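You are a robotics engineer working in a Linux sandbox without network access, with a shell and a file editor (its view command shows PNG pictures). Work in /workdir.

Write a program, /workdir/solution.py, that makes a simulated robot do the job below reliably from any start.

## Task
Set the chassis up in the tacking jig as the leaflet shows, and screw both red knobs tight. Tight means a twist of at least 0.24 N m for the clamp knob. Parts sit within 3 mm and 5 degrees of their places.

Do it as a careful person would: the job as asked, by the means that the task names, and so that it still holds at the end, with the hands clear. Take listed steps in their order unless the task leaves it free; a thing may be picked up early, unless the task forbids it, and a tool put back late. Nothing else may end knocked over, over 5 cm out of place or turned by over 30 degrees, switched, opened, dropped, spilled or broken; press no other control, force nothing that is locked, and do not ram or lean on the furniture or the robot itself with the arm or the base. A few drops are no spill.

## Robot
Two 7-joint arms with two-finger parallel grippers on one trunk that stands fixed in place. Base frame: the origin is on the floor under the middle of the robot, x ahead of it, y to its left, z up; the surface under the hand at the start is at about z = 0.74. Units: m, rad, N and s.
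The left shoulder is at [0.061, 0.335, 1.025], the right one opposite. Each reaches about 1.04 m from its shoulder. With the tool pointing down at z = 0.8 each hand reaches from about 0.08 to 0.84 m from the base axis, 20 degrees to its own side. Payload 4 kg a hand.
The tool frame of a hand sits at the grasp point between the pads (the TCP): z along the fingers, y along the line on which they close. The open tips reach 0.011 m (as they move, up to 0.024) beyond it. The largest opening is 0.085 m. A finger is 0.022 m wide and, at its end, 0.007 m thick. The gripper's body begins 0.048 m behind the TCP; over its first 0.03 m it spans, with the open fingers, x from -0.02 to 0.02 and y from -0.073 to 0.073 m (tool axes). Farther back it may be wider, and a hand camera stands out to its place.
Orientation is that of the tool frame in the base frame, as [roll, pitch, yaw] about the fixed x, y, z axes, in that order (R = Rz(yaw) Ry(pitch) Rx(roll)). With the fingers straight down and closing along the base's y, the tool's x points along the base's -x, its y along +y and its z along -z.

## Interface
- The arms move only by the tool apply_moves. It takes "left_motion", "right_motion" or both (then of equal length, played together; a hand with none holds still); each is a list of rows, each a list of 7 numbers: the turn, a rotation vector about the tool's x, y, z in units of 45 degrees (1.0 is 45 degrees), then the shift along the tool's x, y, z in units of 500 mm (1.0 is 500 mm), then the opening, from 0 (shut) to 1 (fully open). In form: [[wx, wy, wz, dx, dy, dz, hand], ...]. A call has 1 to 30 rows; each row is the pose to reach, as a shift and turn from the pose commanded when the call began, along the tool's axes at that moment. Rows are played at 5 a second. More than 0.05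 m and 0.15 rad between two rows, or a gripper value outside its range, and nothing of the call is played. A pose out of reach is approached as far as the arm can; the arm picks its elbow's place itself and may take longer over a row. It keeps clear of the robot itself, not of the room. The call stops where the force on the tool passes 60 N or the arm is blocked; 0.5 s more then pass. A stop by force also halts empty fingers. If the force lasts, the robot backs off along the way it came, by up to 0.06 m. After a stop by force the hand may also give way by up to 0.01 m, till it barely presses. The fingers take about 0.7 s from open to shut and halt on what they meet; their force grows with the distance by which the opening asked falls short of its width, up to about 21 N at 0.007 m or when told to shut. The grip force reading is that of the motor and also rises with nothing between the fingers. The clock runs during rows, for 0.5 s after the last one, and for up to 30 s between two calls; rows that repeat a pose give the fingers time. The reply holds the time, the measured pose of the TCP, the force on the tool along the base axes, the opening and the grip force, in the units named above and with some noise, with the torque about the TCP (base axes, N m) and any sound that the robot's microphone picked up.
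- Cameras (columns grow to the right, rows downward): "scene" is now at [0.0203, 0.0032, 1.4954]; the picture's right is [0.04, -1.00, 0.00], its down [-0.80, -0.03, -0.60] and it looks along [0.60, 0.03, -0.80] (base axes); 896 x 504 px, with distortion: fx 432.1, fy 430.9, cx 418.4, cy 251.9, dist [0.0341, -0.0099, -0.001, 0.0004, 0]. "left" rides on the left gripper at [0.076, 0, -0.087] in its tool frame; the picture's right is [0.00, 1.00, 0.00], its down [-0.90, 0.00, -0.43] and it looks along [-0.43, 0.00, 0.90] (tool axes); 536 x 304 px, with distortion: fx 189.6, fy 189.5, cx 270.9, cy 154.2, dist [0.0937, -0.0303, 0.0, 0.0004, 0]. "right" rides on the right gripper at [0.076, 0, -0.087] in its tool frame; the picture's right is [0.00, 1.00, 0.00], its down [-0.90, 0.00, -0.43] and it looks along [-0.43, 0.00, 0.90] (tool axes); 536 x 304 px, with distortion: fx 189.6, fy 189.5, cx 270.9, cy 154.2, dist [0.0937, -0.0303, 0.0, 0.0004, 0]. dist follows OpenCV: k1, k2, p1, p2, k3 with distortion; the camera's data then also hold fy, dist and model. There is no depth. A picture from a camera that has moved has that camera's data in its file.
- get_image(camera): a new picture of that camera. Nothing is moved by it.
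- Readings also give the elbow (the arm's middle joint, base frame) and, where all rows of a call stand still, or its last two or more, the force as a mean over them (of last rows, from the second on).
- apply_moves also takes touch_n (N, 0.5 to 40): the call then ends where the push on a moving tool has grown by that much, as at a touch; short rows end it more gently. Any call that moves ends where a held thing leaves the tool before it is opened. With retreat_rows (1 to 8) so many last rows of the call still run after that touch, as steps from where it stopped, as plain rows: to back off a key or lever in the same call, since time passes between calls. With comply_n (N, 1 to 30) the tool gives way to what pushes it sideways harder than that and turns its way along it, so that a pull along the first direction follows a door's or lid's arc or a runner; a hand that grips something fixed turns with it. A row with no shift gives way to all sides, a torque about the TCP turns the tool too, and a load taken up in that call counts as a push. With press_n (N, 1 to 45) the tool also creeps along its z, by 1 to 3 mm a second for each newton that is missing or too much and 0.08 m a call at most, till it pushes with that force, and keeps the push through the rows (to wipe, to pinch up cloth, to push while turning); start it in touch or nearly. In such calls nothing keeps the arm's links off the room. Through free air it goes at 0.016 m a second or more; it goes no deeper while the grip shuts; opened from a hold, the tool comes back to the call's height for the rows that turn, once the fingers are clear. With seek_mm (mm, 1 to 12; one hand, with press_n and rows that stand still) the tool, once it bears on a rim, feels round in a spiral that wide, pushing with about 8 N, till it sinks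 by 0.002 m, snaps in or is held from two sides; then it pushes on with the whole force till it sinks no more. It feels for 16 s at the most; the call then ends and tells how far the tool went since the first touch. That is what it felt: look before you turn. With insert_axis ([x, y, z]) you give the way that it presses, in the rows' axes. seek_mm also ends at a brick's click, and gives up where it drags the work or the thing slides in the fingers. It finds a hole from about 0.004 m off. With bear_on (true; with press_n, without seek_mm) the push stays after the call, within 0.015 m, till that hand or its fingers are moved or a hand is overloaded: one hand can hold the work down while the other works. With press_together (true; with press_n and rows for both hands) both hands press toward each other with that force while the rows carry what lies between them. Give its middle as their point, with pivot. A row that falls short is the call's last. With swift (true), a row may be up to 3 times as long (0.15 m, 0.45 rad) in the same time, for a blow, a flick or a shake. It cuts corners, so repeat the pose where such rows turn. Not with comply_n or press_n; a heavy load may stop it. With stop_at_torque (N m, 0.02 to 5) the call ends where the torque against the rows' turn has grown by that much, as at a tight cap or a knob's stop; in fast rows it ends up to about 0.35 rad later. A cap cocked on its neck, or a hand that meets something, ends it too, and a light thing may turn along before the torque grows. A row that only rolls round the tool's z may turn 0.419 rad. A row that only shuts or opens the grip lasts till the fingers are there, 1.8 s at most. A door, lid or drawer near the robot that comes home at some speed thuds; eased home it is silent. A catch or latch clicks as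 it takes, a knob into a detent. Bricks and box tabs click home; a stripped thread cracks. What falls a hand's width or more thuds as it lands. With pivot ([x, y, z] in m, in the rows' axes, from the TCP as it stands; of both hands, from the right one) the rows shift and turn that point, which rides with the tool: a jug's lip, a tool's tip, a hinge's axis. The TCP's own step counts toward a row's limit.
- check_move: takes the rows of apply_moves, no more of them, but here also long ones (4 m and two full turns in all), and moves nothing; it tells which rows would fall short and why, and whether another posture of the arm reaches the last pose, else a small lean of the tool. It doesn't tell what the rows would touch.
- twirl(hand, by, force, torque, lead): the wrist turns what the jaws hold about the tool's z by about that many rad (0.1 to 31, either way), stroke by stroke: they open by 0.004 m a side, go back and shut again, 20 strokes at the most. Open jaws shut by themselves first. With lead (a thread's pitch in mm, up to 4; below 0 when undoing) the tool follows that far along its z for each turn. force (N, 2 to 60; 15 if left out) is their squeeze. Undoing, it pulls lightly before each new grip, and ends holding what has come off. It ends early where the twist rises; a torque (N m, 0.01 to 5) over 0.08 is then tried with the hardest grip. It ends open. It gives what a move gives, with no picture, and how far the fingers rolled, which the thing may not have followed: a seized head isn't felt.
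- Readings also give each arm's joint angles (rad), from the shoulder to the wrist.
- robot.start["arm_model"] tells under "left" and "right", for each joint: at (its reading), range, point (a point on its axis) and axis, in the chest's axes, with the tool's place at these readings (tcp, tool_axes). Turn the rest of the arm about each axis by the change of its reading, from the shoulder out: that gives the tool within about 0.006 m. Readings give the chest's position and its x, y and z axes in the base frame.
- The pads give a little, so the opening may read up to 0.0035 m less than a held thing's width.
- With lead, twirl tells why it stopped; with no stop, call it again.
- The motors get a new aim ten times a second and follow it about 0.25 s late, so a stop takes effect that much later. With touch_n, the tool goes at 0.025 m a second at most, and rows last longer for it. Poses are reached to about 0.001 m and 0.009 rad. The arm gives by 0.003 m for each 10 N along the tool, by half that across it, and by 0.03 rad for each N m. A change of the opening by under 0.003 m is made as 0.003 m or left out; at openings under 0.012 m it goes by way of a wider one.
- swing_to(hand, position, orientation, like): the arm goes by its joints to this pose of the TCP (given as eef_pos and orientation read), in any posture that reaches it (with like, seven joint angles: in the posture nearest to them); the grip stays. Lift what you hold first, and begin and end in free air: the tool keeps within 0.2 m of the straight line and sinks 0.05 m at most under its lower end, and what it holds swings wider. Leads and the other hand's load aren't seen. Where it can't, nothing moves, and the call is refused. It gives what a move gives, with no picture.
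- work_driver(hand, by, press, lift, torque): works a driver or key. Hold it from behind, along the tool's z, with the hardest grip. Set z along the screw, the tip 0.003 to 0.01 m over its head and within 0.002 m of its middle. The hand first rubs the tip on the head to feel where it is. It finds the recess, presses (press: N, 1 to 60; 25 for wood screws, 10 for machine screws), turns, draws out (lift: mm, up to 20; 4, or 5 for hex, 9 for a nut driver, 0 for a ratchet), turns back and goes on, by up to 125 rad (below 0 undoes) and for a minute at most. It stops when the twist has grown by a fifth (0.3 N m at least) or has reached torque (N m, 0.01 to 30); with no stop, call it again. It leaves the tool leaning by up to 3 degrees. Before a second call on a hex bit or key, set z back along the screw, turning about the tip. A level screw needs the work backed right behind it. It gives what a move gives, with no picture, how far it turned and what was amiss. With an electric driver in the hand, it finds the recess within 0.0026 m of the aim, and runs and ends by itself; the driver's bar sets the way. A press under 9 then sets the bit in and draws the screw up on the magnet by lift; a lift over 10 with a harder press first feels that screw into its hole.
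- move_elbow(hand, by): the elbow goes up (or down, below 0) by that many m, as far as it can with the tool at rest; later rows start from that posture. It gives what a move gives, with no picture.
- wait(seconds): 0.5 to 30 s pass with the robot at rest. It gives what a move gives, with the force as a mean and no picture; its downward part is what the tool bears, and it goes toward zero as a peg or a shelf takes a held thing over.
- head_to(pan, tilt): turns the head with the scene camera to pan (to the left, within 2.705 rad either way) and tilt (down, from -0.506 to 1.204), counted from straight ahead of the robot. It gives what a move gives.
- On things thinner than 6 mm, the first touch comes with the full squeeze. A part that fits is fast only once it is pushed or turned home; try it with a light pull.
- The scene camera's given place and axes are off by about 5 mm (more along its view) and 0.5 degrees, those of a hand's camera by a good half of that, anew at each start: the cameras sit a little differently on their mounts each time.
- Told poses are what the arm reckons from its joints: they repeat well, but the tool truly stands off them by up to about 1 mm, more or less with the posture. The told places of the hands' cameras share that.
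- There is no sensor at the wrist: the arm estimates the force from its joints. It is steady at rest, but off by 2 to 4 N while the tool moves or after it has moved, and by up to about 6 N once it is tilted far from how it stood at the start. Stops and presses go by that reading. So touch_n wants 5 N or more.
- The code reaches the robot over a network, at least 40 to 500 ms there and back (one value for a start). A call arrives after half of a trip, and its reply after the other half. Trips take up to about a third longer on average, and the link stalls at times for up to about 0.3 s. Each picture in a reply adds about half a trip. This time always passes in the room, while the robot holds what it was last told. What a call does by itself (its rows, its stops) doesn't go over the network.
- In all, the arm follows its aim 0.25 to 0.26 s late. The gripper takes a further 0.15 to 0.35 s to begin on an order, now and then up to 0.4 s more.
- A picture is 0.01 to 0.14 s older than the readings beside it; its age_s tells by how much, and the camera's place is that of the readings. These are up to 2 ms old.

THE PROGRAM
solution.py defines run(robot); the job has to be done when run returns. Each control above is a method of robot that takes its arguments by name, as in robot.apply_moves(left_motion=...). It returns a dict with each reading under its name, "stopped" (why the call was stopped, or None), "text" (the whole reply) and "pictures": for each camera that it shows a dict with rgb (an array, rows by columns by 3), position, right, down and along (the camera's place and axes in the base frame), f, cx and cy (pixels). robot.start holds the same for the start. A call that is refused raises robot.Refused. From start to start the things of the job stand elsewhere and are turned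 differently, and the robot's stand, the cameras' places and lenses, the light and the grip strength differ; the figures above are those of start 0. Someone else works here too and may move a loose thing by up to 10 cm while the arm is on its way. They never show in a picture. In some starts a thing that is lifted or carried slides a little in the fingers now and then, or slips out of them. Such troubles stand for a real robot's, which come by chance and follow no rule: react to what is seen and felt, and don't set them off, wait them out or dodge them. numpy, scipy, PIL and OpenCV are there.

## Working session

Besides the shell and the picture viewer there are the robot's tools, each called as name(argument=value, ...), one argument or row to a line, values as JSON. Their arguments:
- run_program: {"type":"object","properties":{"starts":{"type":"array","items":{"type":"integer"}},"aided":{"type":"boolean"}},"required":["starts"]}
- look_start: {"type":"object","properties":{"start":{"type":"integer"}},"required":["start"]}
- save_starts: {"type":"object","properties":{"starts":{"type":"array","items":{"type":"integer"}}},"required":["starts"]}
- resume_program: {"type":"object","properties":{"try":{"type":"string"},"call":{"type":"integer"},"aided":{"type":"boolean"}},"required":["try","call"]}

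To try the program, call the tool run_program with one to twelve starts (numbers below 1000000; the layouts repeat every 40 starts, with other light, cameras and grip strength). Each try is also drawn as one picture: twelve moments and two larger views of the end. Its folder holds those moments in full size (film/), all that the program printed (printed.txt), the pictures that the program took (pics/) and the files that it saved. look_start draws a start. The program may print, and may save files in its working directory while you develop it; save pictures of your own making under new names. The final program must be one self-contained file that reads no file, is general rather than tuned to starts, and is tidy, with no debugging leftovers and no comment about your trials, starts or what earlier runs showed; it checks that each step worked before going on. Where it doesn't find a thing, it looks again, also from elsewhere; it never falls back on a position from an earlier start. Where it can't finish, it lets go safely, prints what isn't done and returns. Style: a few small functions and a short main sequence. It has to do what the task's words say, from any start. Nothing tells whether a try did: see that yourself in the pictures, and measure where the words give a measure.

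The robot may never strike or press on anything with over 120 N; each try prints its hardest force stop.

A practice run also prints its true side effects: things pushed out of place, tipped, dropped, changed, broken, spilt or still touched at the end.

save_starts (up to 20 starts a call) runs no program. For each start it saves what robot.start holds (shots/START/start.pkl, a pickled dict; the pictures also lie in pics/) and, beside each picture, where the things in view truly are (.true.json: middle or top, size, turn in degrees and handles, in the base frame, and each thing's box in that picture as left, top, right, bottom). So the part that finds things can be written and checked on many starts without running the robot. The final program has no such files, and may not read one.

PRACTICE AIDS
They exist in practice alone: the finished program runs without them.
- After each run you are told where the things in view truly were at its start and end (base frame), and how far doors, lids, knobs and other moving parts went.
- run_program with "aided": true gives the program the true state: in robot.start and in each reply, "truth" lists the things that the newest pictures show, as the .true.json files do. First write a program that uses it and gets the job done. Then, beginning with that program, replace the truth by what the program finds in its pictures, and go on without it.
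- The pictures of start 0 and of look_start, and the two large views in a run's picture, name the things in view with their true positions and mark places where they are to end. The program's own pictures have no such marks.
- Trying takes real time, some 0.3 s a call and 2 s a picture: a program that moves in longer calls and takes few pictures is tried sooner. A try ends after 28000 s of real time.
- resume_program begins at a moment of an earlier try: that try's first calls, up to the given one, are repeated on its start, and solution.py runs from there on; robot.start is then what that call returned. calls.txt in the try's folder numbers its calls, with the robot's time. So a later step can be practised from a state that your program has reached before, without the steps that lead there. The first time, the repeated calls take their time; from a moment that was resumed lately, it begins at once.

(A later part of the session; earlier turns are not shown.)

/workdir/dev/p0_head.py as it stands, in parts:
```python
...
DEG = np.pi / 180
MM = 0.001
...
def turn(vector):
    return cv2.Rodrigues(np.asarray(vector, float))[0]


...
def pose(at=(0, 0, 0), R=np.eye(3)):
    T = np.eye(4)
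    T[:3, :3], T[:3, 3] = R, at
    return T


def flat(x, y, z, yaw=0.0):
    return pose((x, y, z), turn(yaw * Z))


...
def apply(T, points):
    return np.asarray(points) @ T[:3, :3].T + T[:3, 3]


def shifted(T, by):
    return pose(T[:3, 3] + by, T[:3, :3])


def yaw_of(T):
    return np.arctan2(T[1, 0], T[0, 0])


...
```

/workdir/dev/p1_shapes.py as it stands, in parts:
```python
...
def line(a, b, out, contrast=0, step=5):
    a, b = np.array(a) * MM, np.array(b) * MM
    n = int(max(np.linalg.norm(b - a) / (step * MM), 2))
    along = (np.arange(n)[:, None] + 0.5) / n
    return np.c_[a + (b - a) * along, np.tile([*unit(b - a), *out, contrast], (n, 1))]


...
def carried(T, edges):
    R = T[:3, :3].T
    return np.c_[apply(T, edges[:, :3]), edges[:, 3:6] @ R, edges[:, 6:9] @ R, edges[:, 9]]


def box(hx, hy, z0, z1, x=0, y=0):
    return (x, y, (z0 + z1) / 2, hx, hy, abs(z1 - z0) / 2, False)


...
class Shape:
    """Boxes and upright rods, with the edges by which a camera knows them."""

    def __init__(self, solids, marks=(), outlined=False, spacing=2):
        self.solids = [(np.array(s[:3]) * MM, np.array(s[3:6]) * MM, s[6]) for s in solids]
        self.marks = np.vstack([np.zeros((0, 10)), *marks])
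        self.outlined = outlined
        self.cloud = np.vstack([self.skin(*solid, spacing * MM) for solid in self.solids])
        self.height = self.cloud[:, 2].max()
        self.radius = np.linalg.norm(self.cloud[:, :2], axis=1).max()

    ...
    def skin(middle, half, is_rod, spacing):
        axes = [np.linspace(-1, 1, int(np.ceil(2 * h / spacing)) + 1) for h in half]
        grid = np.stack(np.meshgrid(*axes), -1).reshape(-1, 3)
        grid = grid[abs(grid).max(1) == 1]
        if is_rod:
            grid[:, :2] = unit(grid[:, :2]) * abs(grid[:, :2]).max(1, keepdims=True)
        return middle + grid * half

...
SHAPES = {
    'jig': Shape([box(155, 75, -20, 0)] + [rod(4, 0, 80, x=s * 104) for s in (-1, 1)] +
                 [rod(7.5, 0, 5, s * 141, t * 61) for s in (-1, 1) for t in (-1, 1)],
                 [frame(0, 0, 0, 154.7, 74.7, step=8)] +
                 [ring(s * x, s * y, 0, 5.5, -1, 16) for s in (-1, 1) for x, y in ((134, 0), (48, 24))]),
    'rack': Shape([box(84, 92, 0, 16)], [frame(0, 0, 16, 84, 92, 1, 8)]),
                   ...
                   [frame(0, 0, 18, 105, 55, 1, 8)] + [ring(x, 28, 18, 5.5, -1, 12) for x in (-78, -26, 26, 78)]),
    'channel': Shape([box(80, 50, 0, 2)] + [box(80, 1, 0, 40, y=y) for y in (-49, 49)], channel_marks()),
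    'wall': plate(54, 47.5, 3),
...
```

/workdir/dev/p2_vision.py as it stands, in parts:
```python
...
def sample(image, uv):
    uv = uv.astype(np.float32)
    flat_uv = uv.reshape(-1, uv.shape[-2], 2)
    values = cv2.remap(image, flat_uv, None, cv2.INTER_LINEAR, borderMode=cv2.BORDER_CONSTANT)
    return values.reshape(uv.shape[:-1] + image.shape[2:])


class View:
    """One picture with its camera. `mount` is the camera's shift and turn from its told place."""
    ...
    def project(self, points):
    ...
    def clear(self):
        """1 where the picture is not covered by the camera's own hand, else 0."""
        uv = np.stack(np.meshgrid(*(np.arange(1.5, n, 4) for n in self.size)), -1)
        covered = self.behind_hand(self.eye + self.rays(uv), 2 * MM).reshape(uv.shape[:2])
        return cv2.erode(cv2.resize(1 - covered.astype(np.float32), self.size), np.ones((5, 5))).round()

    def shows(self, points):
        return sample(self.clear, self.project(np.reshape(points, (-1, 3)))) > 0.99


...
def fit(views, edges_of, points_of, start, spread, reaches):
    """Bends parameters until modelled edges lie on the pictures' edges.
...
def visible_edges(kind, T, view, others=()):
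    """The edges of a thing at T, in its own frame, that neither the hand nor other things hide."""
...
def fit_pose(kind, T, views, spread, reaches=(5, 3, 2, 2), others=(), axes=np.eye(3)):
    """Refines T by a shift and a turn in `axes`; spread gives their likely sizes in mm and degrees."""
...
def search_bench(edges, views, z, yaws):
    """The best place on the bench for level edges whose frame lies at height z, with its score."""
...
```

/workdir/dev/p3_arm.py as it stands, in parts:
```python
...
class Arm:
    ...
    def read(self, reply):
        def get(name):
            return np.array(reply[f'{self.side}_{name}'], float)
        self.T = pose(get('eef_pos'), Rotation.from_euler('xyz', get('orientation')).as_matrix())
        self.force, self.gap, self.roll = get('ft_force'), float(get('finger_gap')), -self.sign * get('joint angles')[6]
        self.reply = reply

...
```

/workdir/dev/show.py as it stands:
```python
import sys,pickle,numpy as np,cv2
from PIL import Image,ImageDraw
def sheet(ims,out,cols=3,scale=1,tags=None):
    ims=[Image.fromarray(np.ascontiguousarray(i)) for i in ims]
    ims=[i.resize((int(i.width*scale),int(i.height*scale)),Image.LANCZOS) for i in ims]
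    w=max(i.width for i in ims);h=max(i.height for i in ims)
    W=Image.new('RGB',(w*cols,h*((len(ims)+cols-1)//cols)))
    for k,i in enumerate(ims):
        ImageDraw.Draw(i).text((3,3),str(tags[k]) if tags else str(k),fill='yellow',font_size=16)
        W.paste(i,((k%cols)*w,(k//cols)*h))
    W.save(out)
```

```bash
cd /workdir/dev
cat > h.py <<'E'
import pickle,json,time,sys,glob,os
sys.path.insert(0,'/workdir/dev')
from show import sheet
exec(compile(''.join(open(f).read() for f in sorted(glob.glob('/workdir/dev/p[0-9]_*.py'))),'/workdir/solution_dev.py','exec'))
open('/workdir/solution_dev.py','w').write(''.join(open(f).read() for f in sorted(glob.glob('/workdir/dev/p[0-9]_*.py'))))
np.set_printoptions(precision=3,suppress=True,linewidth=170)
NAMES={'chassis channel':'channel','spine plate':'spine','vented end wall':'wall','arched divider':'divider','copper backing bar':'bar','locating pin':'pin','weld boss':'boss','heel post':'post','clamp strap':'strap','thick washer':'washer','clamp knob':'knob'}
STARTS=[0,5,7,9,10,15,18,22,24,25,26,38,39]
def load(s):
    f=[f for f in sorted(glob.glob(f'/workdir/runs/01[0-2]_start{s}/shots.pkl'))][-1]
    S=pickle.load(open(f,'rb')); mounts={k:np.zeros(6) for k in ('left','right','scene')}
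    V=[]; truth=[]
    for p in S:
        v=View(p,mounts[p['side']],p['T'],p['gap']); v.side=p['side']; v.tag=p['tag']; V.append(v)
        for t in p['truth'] or []:
            k=NAMES.get(t['name'],t['name'])
            if not any(u['kind']==k and np.allclose(u['centre'],t['centre'],atol=0.004) for u in truth): truth.append(dict(t,kind=k))
    return V,truth
def overlay(v,P,scale=4,margin=10,size=None):
    u=v.project(P); lo=np.maximum(u.min(0)-margin,0).astype(int); hi=np.minimum(u.max(0)+margin,v.size).astype(int)
    if size: scale=size/max(hi-lo)
    im=cv2.resize(v.rgb[lo[1]:hi[1],lo[0]:hi[0]].astype(np.uint8),None,fx=scale,fy=scale,interpolation=cv2.INTER_CUBIC)
    for p in (u-lo+.5)*scale-.5: cv2.circle(im,(int(p[0]*16),int(p[1]*16)),14,(255,0,255),-1,cv2.LINE_AA,4)
    return im
E
cat > p4_survey.py <<'E'


# ---------------------------------------------------------------- finding the things

def calibrate(views, jig):
    """Fits the mount that these views of one camera share, together with the jig's pose."""
    mount = views[0].mount

    def placed(x, view):
        mount[:] = x[4:]
        return shifted(jig, x[:3]) @ flat(0, 0, 0, x[3])

    x, share = fit(views, lambda x, view: visible_edges('jig', placed(x, view), view), placed, np.zeros(10),
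                   np.array([8 * MM, 8 * MM, 0.3 * MM, 2 * DEG] + [3 * MM] * 3 + [0.4 * DEG] * 3), (9, 7, 5, 3, 2, 2, 2))
    return placed(x, None), share
E
cat > t2.py <<'E'
from h import *
for s in STARTS:
    V,truth=load(s); H=V[:-1]
    t=time.time()
    sc,T=search_bench(SHAPES['jig'].marks,[v for v in H if v.tag=='survey'],0.76,np.arange(-120,-59,2)*DEG)
    out=[]
    for side in ('left','right'):
        W=[v for v in H if v.side==side and v.shows(T[:3,3])[0] and np.linalg.norm(v.eye-T[:3,3])<0.42]
        J,sh=calibrate(W,T); out.append(J)
        res=np.array([(fit_pose('jig',J,[v],[2,2,2,0,0,.5],(2,2))[0]-J)[:3,3] for v in W])*1000
        print(s,side,len(W),round(sh,2),J[:3,3]*1000,round(yaw_of(J)/DEG,2),W[0].mount*1000,'res',res.std(0),round(time.time()-t,1))
    if s==0: print([(t['kind'],t['size']) for t in truth])
    pickle.dump((out,{v.side:v.mount for v in V}),open(f'/tmp/cal{s}.pkl','wb'))
E
python t2.py
```

```text
0 left 6 0.97 [621.065  50.681 760.262] -90.12 [ 0.73   2.934  4.408  1.295 -7.027  7.883] res [0.207 0.156 0.314] 1.6
0 right 6 0.95 [620.826  50.324 759.429] -90.06 [ 1.726  1.204  3.638 -7.688 -2.443 -0.083] res [0.235 0.295 0.502] 1.9
[('channel', [0.16, 0.1, 0.04]), ('spine', [0.156, 0.002, 0.038]), ('wall', [0.108, 0.002, 0.038]), ('divider', [0.108, 0.002, 0.038]), ('divider', [0.108, 0.002, 0.038]), ('wall', [0.108, 0.002, 0.038]), ('bar', [0.016, 0.11, 0.012]), ('pin', [0.016, 0.016, 0.044]), ('boss', [0.016, 0.016, 0.016]), ('post', [0.018, 0.018, 0.069]), ('strap', [0.082, 0.025, 0.01]), ('washer', [0.023, 0.023, 0.004]), ('bar', [0.016, 0.11, 0.012]), ('pin', [0.016, 0.016, 0.044]), ('boss', [0.016, 0.016, 0.016]), ('post', [0.018, 0.018, 0.069])]
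5 left 7 0.96 [620.685  50.62  759.688] -89.99 [-1.443 -0.534 -7.43  -4.819 -0.672  3.992] res [0.162 0.142 0.315] 1.6
5 right 7 0.87 [619.473  50.84  759.358] -89.92 [ 1.775 -2.353 -2.116 -4.555 -2.614 -0.849] res [0.251 0.33  0.252] 2.0
7 left 6 0.94 [619.762 -49.615 759.8  ] -90.27 [ 0.996  0.328 -0.576 -1.189 -1.622  1.435] res [0.123 0.264 0.242] 1.5
7 right 6 0.98 [620.741 -48.087 759.306] -89.74 [ 0.704 -1.437 -0.418 -4.019  2.318 -6.026] res [0.361 0.259 0.21 ] 1.9
9 left 8 0.98 [620.269  98.873 759.279] -90.02 [ 0.103  0.935  2.115  1.556  0.211 -5.717] res [0.09  0.155 0.418] 1.6
9 right 6 0.97 [620.987  99.58  759.118] -89.95 [ 2.414 -0.868 -2.295 -1.992 -2.643  2.94 ] res [0.222 0.383 0.251] 1.9
10 left 6 1.0 [671.737  -0.03  760.199] -89.91 [ 1.639 -2.055  0.438 -3.172 -4.367  2.557] res [0.095 0.131 0.209] 1.5
10 right 6 0.9 [670.009   0.012 760.469] -90.24 [-2.381  3.114 -0.992 -1.693  0.051  7.83 ] res [0.246 0.785 0.756] 1.8
15 left 6 0.99 [620.192  48.036 760.024] -90.08 [ 0.697  0.786  3.407 -0.556 -3.356  5.175] res [0.223 0.07  0.252] 1.5
15 right 6 0.99 [620.745  49.17  759.851] -90.02 [ 2.713  0.227  0.273 -5.266 -0.003  4.378] res [0.119 0.176 0.27 ] 1.8
18 left 6 0.96 [619.75  -49.148 760.126] -90.05 [ 2.049  2.014  4.332  4.397 -2.231 10.96 ] res [0.142 0.173 0.262] 1.5
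18 right 6 0.98 [619.146 -50.189 759.582] -90.02 [-2.323  0.892  0.122  2.63   0.264 -1.346] res [0.124 0.119 0.16 ] 1.8
22 left 9 0.99 [720.566  99.377 759.818] -89.95 [-1.416  0.004  2.317 -1.789  0.988 -5.916] res [0.127 0.11  0.158] 1.5
22 right 6 0.99 [720.555  99.294 759.209] -89.92 [-0.028  0.962  4.766  0.073  1.141 -1.915] res [0.141 0.086 0.189] 1.9
24 left 6 0.96 [670.762  -0.655 759.924] -89.99 [ 1.397  4.518 -1.248 -3.928  4.928 -1.917] res [0.154 0.164 0.263] 1.5
24 right 6 0.92 [670.132  -0.145 759.849] -89.91 [-0.152  2.717  4.067 -2.218  4.155 -3.488] res [0.312 0.126 0.223] 1.8
25 left 8 0.98 [619.511 100.115 759.579] -89.98 [2.781 4.248 3.163 0.02  1.787 4.331] res [0.161 0.364 0.272] 1.5
25 right 6 0.97 [619.43   99.799 759.667] -90.02 [ 2.564  2.554  0.512 -0.883  3.299 -0.417] res [0.104 0.152 0.124] 1.8
26 left 6 0.98 [620.137 -50.9   760.087] -90.02 [-0.075 -2.059  2.699 -7.968 -3.038 -1.976] res [0.156 0.148 0.171] 1.5
26 right 6 0.99 [620.112 -50.128 759.549] -90.1 [-1.46   1.576 -0.622  1.126 -3.293 -2.715] res [0.147 0.175 0.075] 1.8
38 left 6 0.96 [621.799  49.933 759.721] -90.15 [-1.33   1.968  4.941 -3.8   -2.174  7.409] res [0.159 0.317 0.222] 1.5
38 right 6 0.93 [619.197  49.562 758.819] -89.78 [-0.991 -1.994  3.006  0.411  1.065 -5.534] res [0.275 0.355 0.573] 1.9
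39 left 6 0.99 [669.725  -0.784 760.24 ] -90.12 [0.862 3.348 3.128 3.227 0.69  6.901] res [0.1   0.127 0.236] 1.5
39 right 6 0.96 [669.671  -0.683 760.006] -90.15 [0.802 0.429 3.346 3.803 0.335 4.096] res [0.071 0.361 0.414] 1.8
```

```bash
cd /workdir/dev; cat >> h.py <<'E'
def loadcal(s):
    V,truth=load(s); out,m=pickle.load(open(f'/tmp/cal{s}.pkl','rb'))
    for v in V: v.mount[:]=m[v.side]
    return V,truth,out
def rect(v,o,ex,ey,w,h,res=0.001,step=0.05):
    a=np.arange(-w/2,w/2,res); b=np.arange(-h/2,h/2,res); A,B=np.meshgrid(a,b)
    im=sample(v.rgb,v.project(np.array(o)+A[...,None]*ex+B[...,None]*ey)).astype(np.uint8)
    for k in range(-20,21):
        x=int(round((k*step+w/2)/res)); y=int(round((k*step+h/2)/res)); c=(255,0,0) if k==0 else (0,255,255)
        if 0<=x<im.shape[1]: im[::5,x]=c
        if 0<=y<im.shape[0]: im[y,::5]=c
    return im
E
cat > /tmp/a.py <<'E'
exec(open('/workdir/dev/h.py').read())
V,truth,J=loadcal(0)
ims=[rect(V[i],[0.9,-0.3,z],-Y,-X,0.7,0.45) for i,z in ((15,0.745),(16,0.745),(16,0.80),(15,0.80))]
ims+=[rect(V[i],[0.9,0.2,0.745],-Y,-X,0.7,0.45) for i in (3,4)]
sheet(ims,'/workdir/v/a.png',cols=2)
for s in range(40):
    T=json.load(open(glob.glob(f'/workdir/shots/{s}/pics/*scene.true.json')[0]))['things']
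    sp=[t for t in T if t['name']=='spine plate']
    if not sp: print(s,'-',end='; '); continue
    e=np.array([np.cos(sp[0]['yaw']*DEG),np.sin(sp[0]['yaw']*DEG),0])
    print(s,''.join(n for _,n in sorted((np.dot(t['centre'],e),t['name'][0]) for t in T if t['name'] in('vented end wall','arched divider'))),end='; ')
E
python /tmp/a.py
```

```text
0 vvaa; 1 vvaa; 2 vvaa; 3 vvaa; 4 vvaa; 5 vvaa; 6 vvaa; 7 vvaa; 8 vvaa; 9 vvaa; 10 vvaa; 11 vvaa; 12 vvaa; 13 vvaa; 14 vvaa; 15 vvaa; 16 vvaa; 17 vvaa; 18 vvaa; 19 vvaa; 20 vvaa; 21 vvaa; 22 vvaa; 23 vvaa; 24 vvaa; 25 vvaa; 26 vvaa; 27 vvaa; 28 vvaa; 29 vvaa; 30 vvaa; 31 vvaa; 32 vvaa; 33 vvaa; 34 vvaa; 35 vvaa; 36 vvaa; 37 vvaa; 38 vvaa; 39 vvaa; 
```

View /workdir/v/a.png

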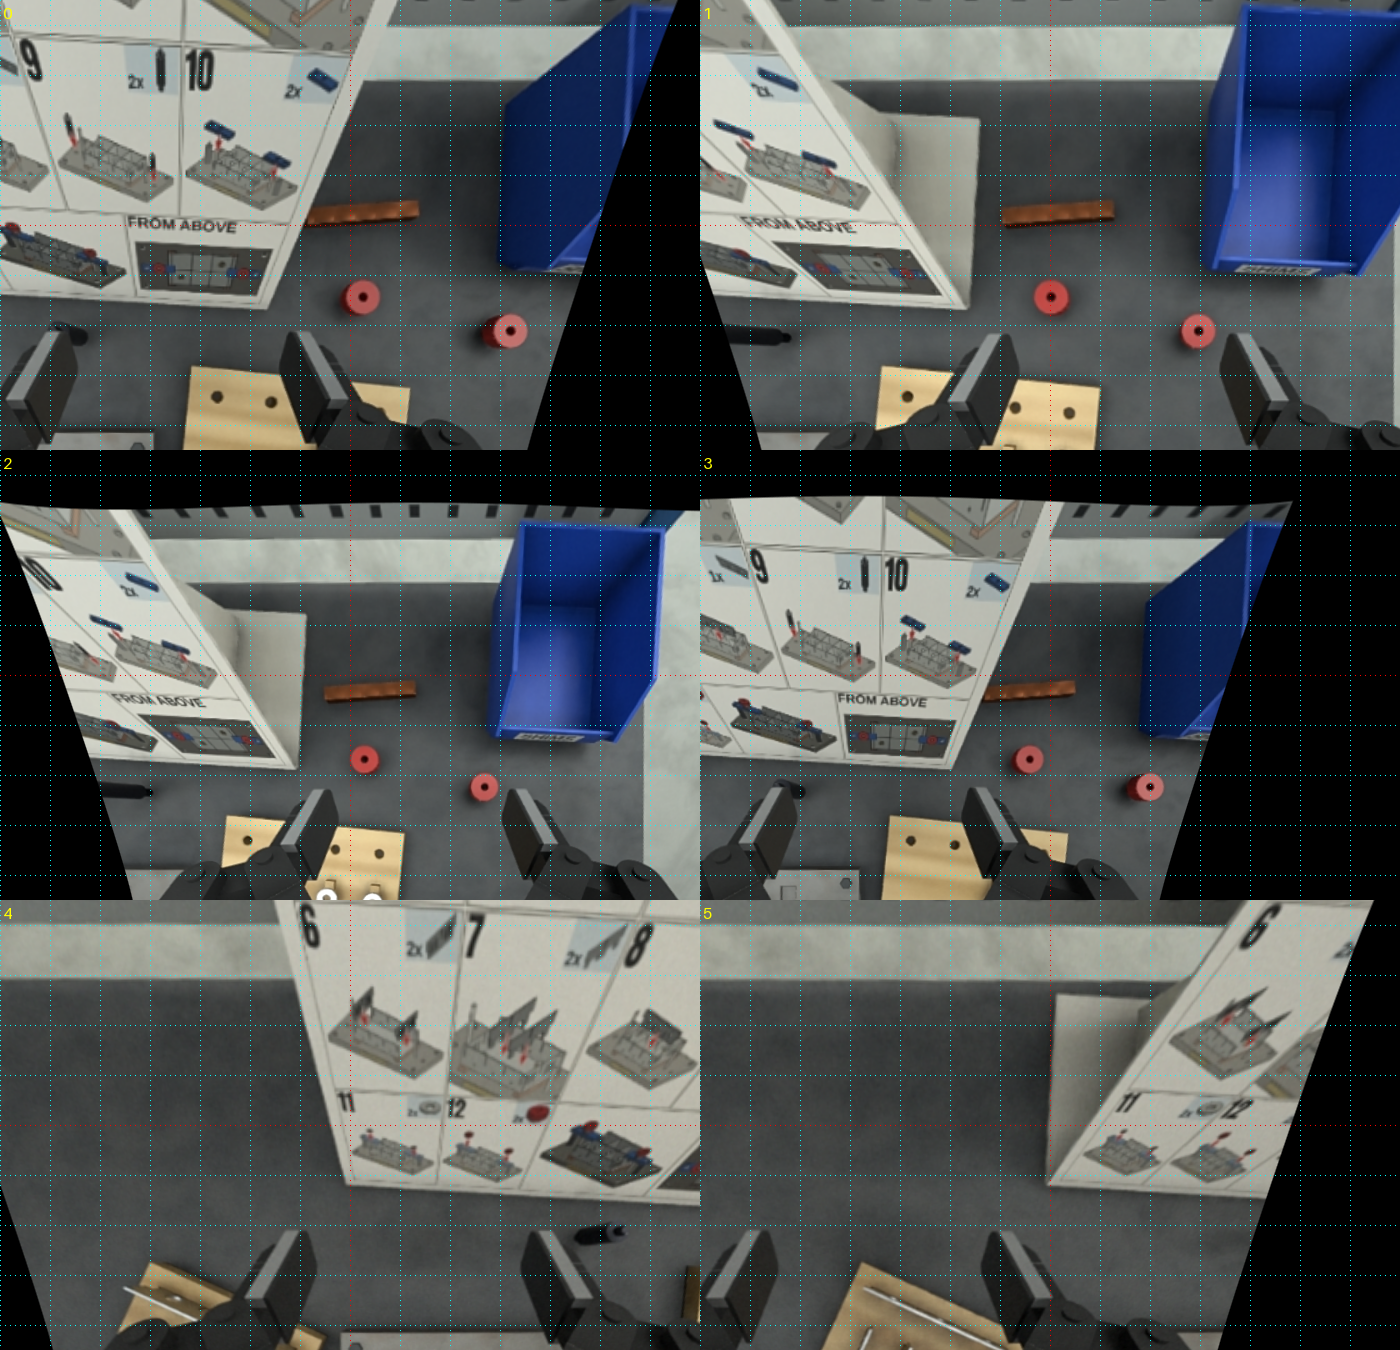

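```bash
cd /workdir/dev; python - <<'E'
s=open('p1_shapes.py').read()
s=s.replace("""    def __init__(self, solids, marks=(), outlined=False, spacing=2):
        self.solids = [(np.array(s[:3]) * MM, np.array(s[3:6]) * MM, s[6]) for s in solids]
        self.marks = np.vstack([np.zeros((0, 10)), *marks])
        self.outlined = outlined
        self.cloud = np.vstack([self.skin(*solid, spacing * MM) for solid in self.solids])
        self.height = self.cloud[:, 2].max()
""","""    def __init__(self, solids, marks=(), outlined=False, spacing=4):
        self.solids = [(np.array(s[:3]) * MM, np.array(s[3:6]) * MM, s[6]) for s in solids]
        self.marks = np.vstack([np.zeros((0, 10)), *marks])
        self.outlined = outlined
        self.skins = [self.skin(*solid, spacing * MM) for solid in self.solids]
        self.cloud = np.vstack(self.skins)
        self.height = self.cloud[:, 2].max()
        self.middle = Z * self.height / 2
""")
s=s.replace("""(134, 0), (48, 24))]),""","""(134, 0), (48, 24))], spacing=5),""")
s=s.replace("""    'channel': Shape(""","""    'leaflet': Shape([box(212, 96, 0, 6, y=95)] + [box(212, 6, 20 * k, 20 * k + 24, y=6 + 11.5 * k) for k in range(13)],
                     [line((-210, 0, 4), (210, 0, 4), -Y, 1, 12)] +
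                     [line((s * 210, 0, 4), (s * 210, 190, 4), s * X, 1, 6) for s in (-1, 1)], spacing=500),
    'bin': Shape([box(66, 88, 0, 90)], [line((s * 60, -30, 88), (s * 60, 85, 88), s * X) for s in (-1, 1)] +
                 [line((-60, 85, 88), (60, 85, 88), Y), line((-55, -85, 30), (55, -85, 30), -Y)], spacing=500),
    'channel': Shape(""")
open('p1_shapes.py','w').write(s)
E
cat > t3.py <<'E'
from h import *
PL=[('wall',flat(-.02,.057,.008)),('wall',flat(-.02,.019,.008)),('divider',flat(-.02,-.019,.008)),('divider',flat(-.02,-.057,.008)),('spine',flat(.064,0,.008,np.pi/2))]
ims=[]
for s in STARTS:
    V,truth,J=loadcal(s); H=[v for v in V if v.tag=='survey']; out={'jig':J[0]}
    msg=f'{s}: '
    for kind,yaws,extra in (('rack',range(0,360,3),[carried(T,SHAPES[k].marks[::3]) for k,T in PL]),('block',range(0,360,3),[]),('channel',range(0,180,3),[]),('leaflet',range(-120,-59,2),[]),('bin',range(-135,-44,3),[])):
        t=time.time()
        sc,T=search_bench(np.vstack([SHAPES[kind].marks]+extra),H,0.74,np.array(yaws)*DEG)
        W=[v for v in H if np.linalg.norm(v.eye-T[:3,3])<0.5]
        T2,sh=fit_pose(kind,T,W,[4,4,0,0,0,2]); out[kind]=T2
        msg+=f'{kind} {sc:.2f} {sh:.2f} {T2[:2,3]} {yaw_of(T2)/DEG:.0f} {time.time()-t:.0f}s| '
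    tr={t['kind']:t for t in truth}
    print(msg, 'err',(out['channel'][:2,3]-tr['channel']['centre'][:2])*1000,(apply(out['rack'],[.064,0,0])[:2]-tr['spine']['centre'][:2])*1000)
    v=V[-1]; im=v.rgb.astype(np.uint8).copy()
    for k,T in out.items():
        for p in v.project(apply(T,SHAPES[k].marks[:,:3])): cv2.circle(im,(int(p[0]),int(p[1])),1,(255,0,255),-1)
    ims.append(im[60:400,180:780])
    pickle.dump(out,open(f'/tmp/big{s}.pkl','wb'))
sheet(ims[:12],'/workdir/v/a.png',cols=3,tags=STARTS,scale=0.9)
E
python t3.py
```

```text
0: rack 0.62 0.55 [0.65  0.341] -25 4s| block 0.70 0.90 [ 0.694 -0.24 ] -96 2s| channel 0.64 0.81 [0.443 0.078] 126 2s| leaflet 0.48 0.00 [ 0.83  -0.006] -94 1s| bin 0.59 0.00 [ 0.926 -0.516] -93 1s|  err [0.212 0.554] [1.446 2.742]
5: rack 0.58 0.48 [0.668 0.372] -13 4s| block 0.70 0.85 [ 0.725 -0.236] -87 2s| channel 0.56 0.86 [0.416 0.311] 85 2s| leaflet 0.51 0.00 [0.818 0.069] -90 1s| bin 0.52 0.00 [ 0.908 -0.51 ] -96 1s|  err [0.282 1.045] [0.189 3.04 ]
7: rack 0.62 0.47 [0.681 0.261] 22 4s| block 0.66 0.88 [ 0.658 -0.359] -70 2s| channel 0.58 0.77 [0.393 0.099] 26 2s| leaflet 0.51 0.00 [ 0.833 -0.039] -92 1s| bin 0.55 0.00 [ 0.929 -0.618] -93 1s|  err [0.091 1.685] [0.435 1.021]
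9: rack 0.59 0.66 [0.682 0.442] -33 4s| block 0.68 0.93 [ 0.717 -0.21 ] -86 2s| channel 0.62 0.79 [0.374 0.107] 47 2s| leaflet 0.58 0.00 [0.827 0.066] -90 1s| bin 0.63 0.00 [ 0.926 -0.468] -93 1s|  err [ 0.763 -0.582] [1.319 1.004]
10: rack 0.63 0.46 [0.729 0.334] 11 4s| block 0.71 0.86 [ 0.775 -0.3  ] -90 2s| channel 0.67 0.68 [0.514 0.224] 92 2s| leaflet 0.48 0.00 [ 0.863 -0.012] -92 1s| bin 0.45 0.00 [ 0.95  -0.564] -96 1s|  err [1.405 0.236] [2.642 1.875]
15: rack 0.62 0.44 [0.656 0.345] -2 4s| block 0.68 0.93 [ 0.702 -0.224] -84 2s| channel 0.53 0.82 [0.368 0.246] 149 2s| leaflet 0.49 0.00 [0.818 0.012] -88 1s| bin 0.62 0.00 [ 0.926 -0.519] -93 1s|  err [ 0.203 -1.758] [ 1.882 -1.877]
18: rack 0.63 0.57 [0.728 0.279] 7 4s| block 0.68 0.96 [ 0.724 -0.35 ] -90 2s| channel 0.61 0.78 [0.397 0.101] 39 2s| leaflet 0.57 0.00 [ 0.83  -0.123] -88 1s| bin 0.58 0.00 [ 0.923 -0.615] -93 1s|  err [0.026 0.981] [-0.047  0.29 ]
22: rack 0.62 0.53 [0.762 0.451] 1 4s| block 0.71 0.95 [ 0.794 -0.183] -78 2s| channel 0.65 0.86 [0.494 0.315] 178 2s| leaflet 0.56 0.00 [0.644 0.147] -90 1s| bin 0.43 0.00 [0.719 0.438] -90 1s|  err [-0.222 -0.807] [0.251 2.306]
24: rack 0.61 0.47 [0.777 0.336] -3 4s| block 0.69 0.98 [ 0.749 -0.326] -98 2s| channel 0.60 0.81 [0.415 0.071] 23 2s| leaflet 0.54 0.00 [ 0.866 -0.051] -84 1s| bin 0.43 0.00 [ 0.956 -0.561] -96 1s|  err [ 0.169 -0.804] [ 2.688 -1.964]
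25: rack 0.59 0.47 [0.689 0.386] -4 4s| block 0.71 0.98 [ 0.724 -0.2  ] -90 2s| channel 0.59 0.79 [0.391 0.396] 85 2s| leaflet 0.59 0.00 [0.821 0.114] -90 1s| bin 0.63 0.00 [ 0.923 -0.468] -93 1s|  err [-0.423  0.626] [-1.586  2.956]
26: rack 0.66 0.47 [0.75 0.27] -4 4s| block 0.70 0.99 [ 0.725 -0.35 ] -90 2s| channel 0.68 0.87 [0.537 0.269] 100 2s| leaflet 0.61 0.00 [ 0.818 -0.123] -90 1s| bin 0.54 0.00 [ 0.923 -0.612] -93 1s|  err [ 0.368 -0.701] [ 2.066 -0.916]
38: rack 0.60 0.44 [0.695 0.366] 15 4s| block 0.67 0.69 [ 0.724 -0.25 ] -90 2s| channel 0.45 0.74 [0.356 0.264] 156 2s| leaflet 0.49 0.00 [0.824 0.048] -90 1s| bin 0.60 0.00 [ 0.923 -0.516] -93 1s|  err [0.767 0.933] [1.645 2.647]
39: rack 0.64 0.46 [0.692 0.3  ] -1 4s| block 0.72 0.93 [ 0.76  -0.288] -100 2s| channel 0.68 0.80 [0.487 0.276] 94 2s| leaflet 0.59 0.00 [0.866 0.087] -96 1s| bin 0.48 0.00 [0.632 0.267] -87 1s|  err [-0.076 -0.407] [-0.24  -0.317]
```

View /workdir/v/a.png

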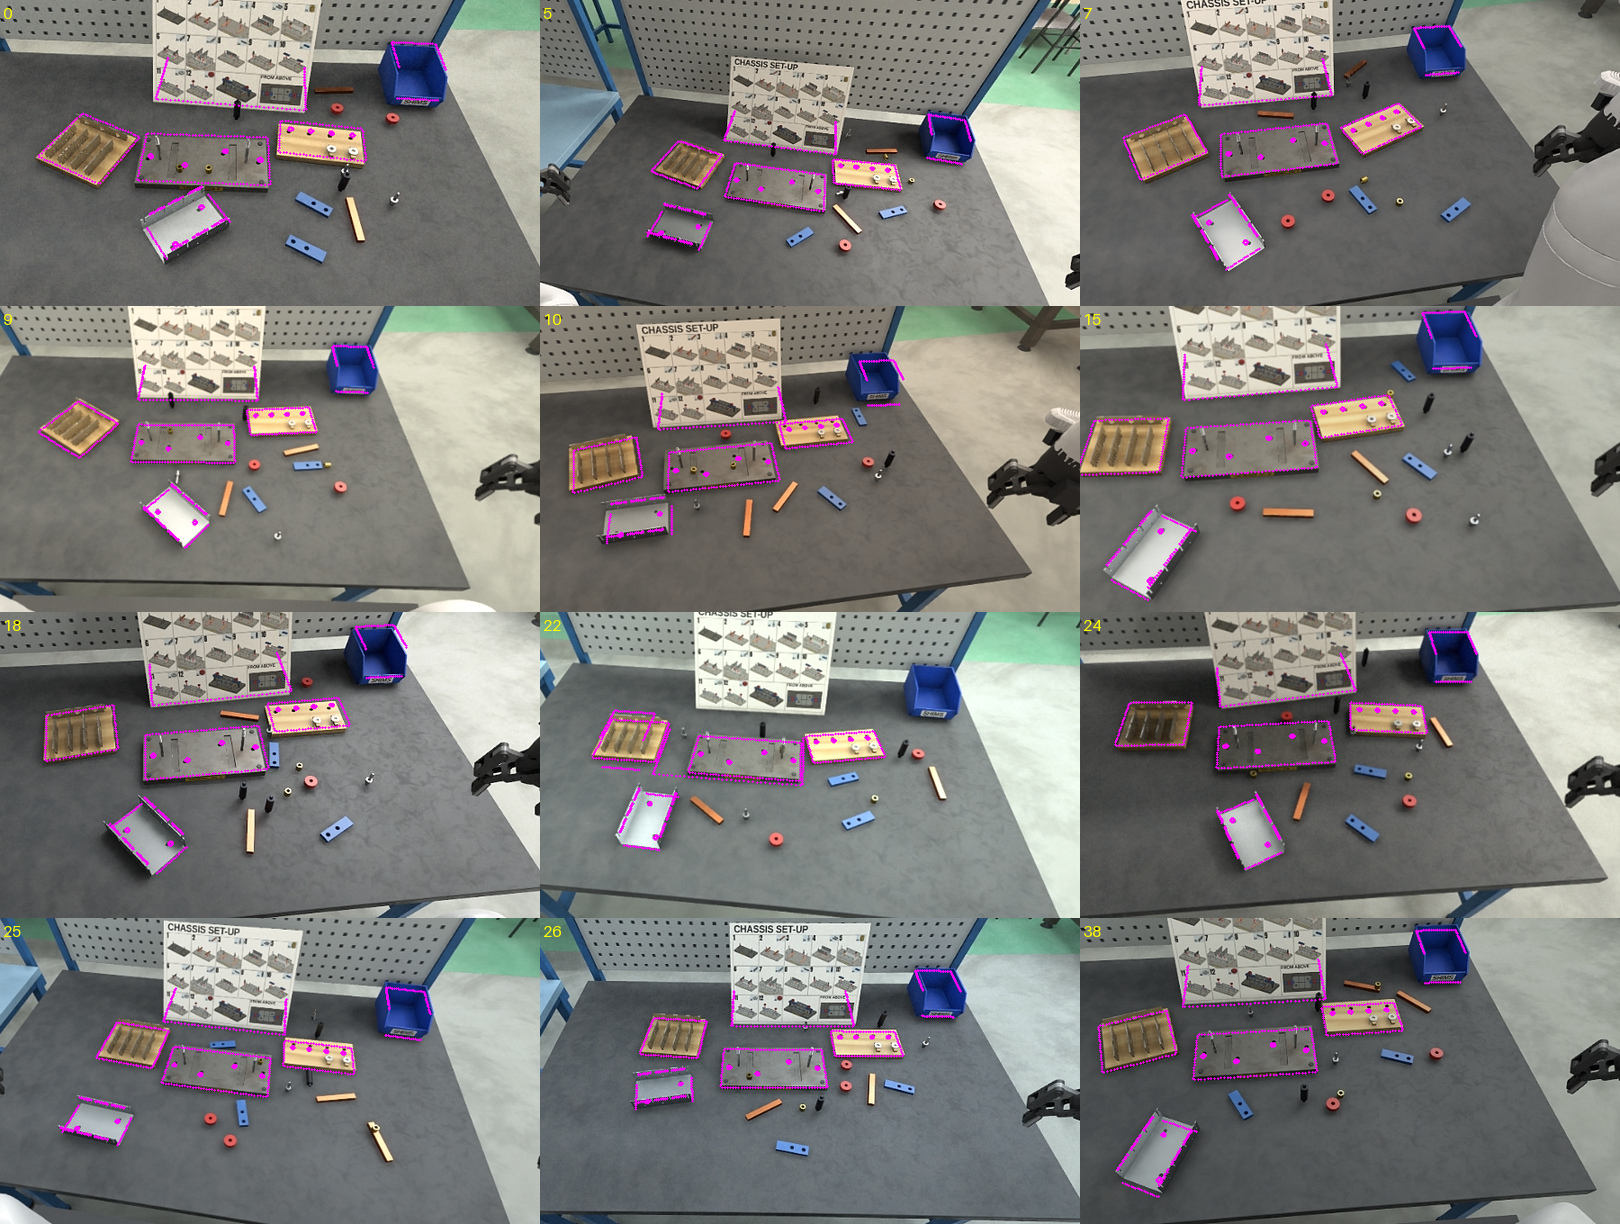

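```bash
cd /workdir/dev; cat > /tmp/a.py <<'E'
exec(open('/workdir/dev/h.py').read())
rows={}
crops={}
for s in STARTS:
    V,truth,J=loadcal(s); big=pickle.load(open(f'/tmp/big{s}.pkl','rb'))
    for v in V[:-1]:
        px=v.rgb[::4,::4][v.clear[::4,::4]>0]; l=np.log(px+8); ch=l-l.mean(1,keepdims=True)
        g=px[(np.abs(ch).max(1)<0.12)]; g=g[g.mean(1)<np.percentile(g.mean(1),70)]; grey=np.median(g,0)
        rows.setdefault('grey',[]).append(grey)
        pts=[(t['kind'],np.array(t['centre'])+(Z*0.005 if t['kind'] in('bar','strap') else 0)+(np.array([0,0.006,0.004]) if t['kind']=='boss' else 0)) for t in truth if t['kind'] in('bar','boss','post','pin','knob','washer')]
        pts+=[('strap',np.array(t['centre'])+turn(t['yaw']*DEG*Z)@[0,0.009,0.005]) for t in truth if t['kind']=='strap']
        pts+=[('wood',apply(big['block'],[x,0,.018])) for x in (-.06,0)]+[('wood',apply(big['rack'],[-.078,x,.016])) for x in (-.06,0)]+[('jig',apply(big['jig'],[0,x,0])) for x in(-.05,.05)]
        for k,p in pts:
            if v.shows(p)[0] and np.linalg.norm(v.eye-p)<0.42:
                uv=v.project(p[None]); c=sample(v.rgb,uv)[0]; rows.setdefault(k,[]).append((c+8)/(grey+8))
                if k in('pin','boss','knob','post'): crops.setdefault(k,[]).append(cv2.resize(cv2.getRectSubPix(v.rgb,(44,44),tuple(uv[0])).astype(np.uint8),None,fx=2,fy=2,interpolation=cv2.INTER_CUBIC))
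print({k:len(r) for k,r in rows.items()}); print(np.percentile(rows['grey'],[0,10,50,90,100],axis=0))
W=np.full((700,1400,3),255,np.uint8)
col={'bar':(255,120,0),'boss':(190,190,0),'post':(0,0,0),'pin':(0,200,200),'knob':(255,0,0),'strap':(0,0,255),'wood':(0,160,0),'jig':(160,160,160),'washer':(255,0,255)}
for k in col:
    for c in np.log(rows.get(k,np.ones((0,3)))):
        cv2.circle(W,(int(250+(c[0]-c[1])*300),int(450-(c[1]-c[2])*300)),2,col[k],-1)
        cv2.circle(W,(int(1000+(c[0]-c[2])*200),int(350-c.mean()*200)),2,col[k],-1)
for k in np.arange(-1,1.6,.25):
    cv2.line(W,(int(250+k*300),0),(int(250+k*300),10+700*(k==0)),(0,0,0)); cv2.line(W,(0,int(450-k*300)),(10+700*(k==0),int(450-k*300)),(0,0,0)); cv2.line(W,(990-300*(k==0),int(350-k*200)),(1010+400*(k==0),int(350-k*200)),(0,0,0))
rng=np.random.default_rng(0)
strip=np.vstack([np.hstack([crops[k][i] for i in rng.choice(len(crops[k]),15,replace=False)]) for k in ('pin','pin','pin','boss','boss','post')])
cv2.imwrite('/workdir/v/a.png',np.vstack([W[:,:1320],strip])[...,::-1])
E
python /tmp/a.py
```

```text
{'grey': 314, 'wood': 267, 'jig': 332, 'boss': 192, 'post': 176, 'bar': 150, 'pin': 156, 'strap': 77, 'washer': 55}
[[ 65.   69.   68. ]
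 [ 76.   78.   78. ]
 [ 92.   92.5  92. ]
 [108.  109.  108. ]
 [123.  124.  123. ]]
```

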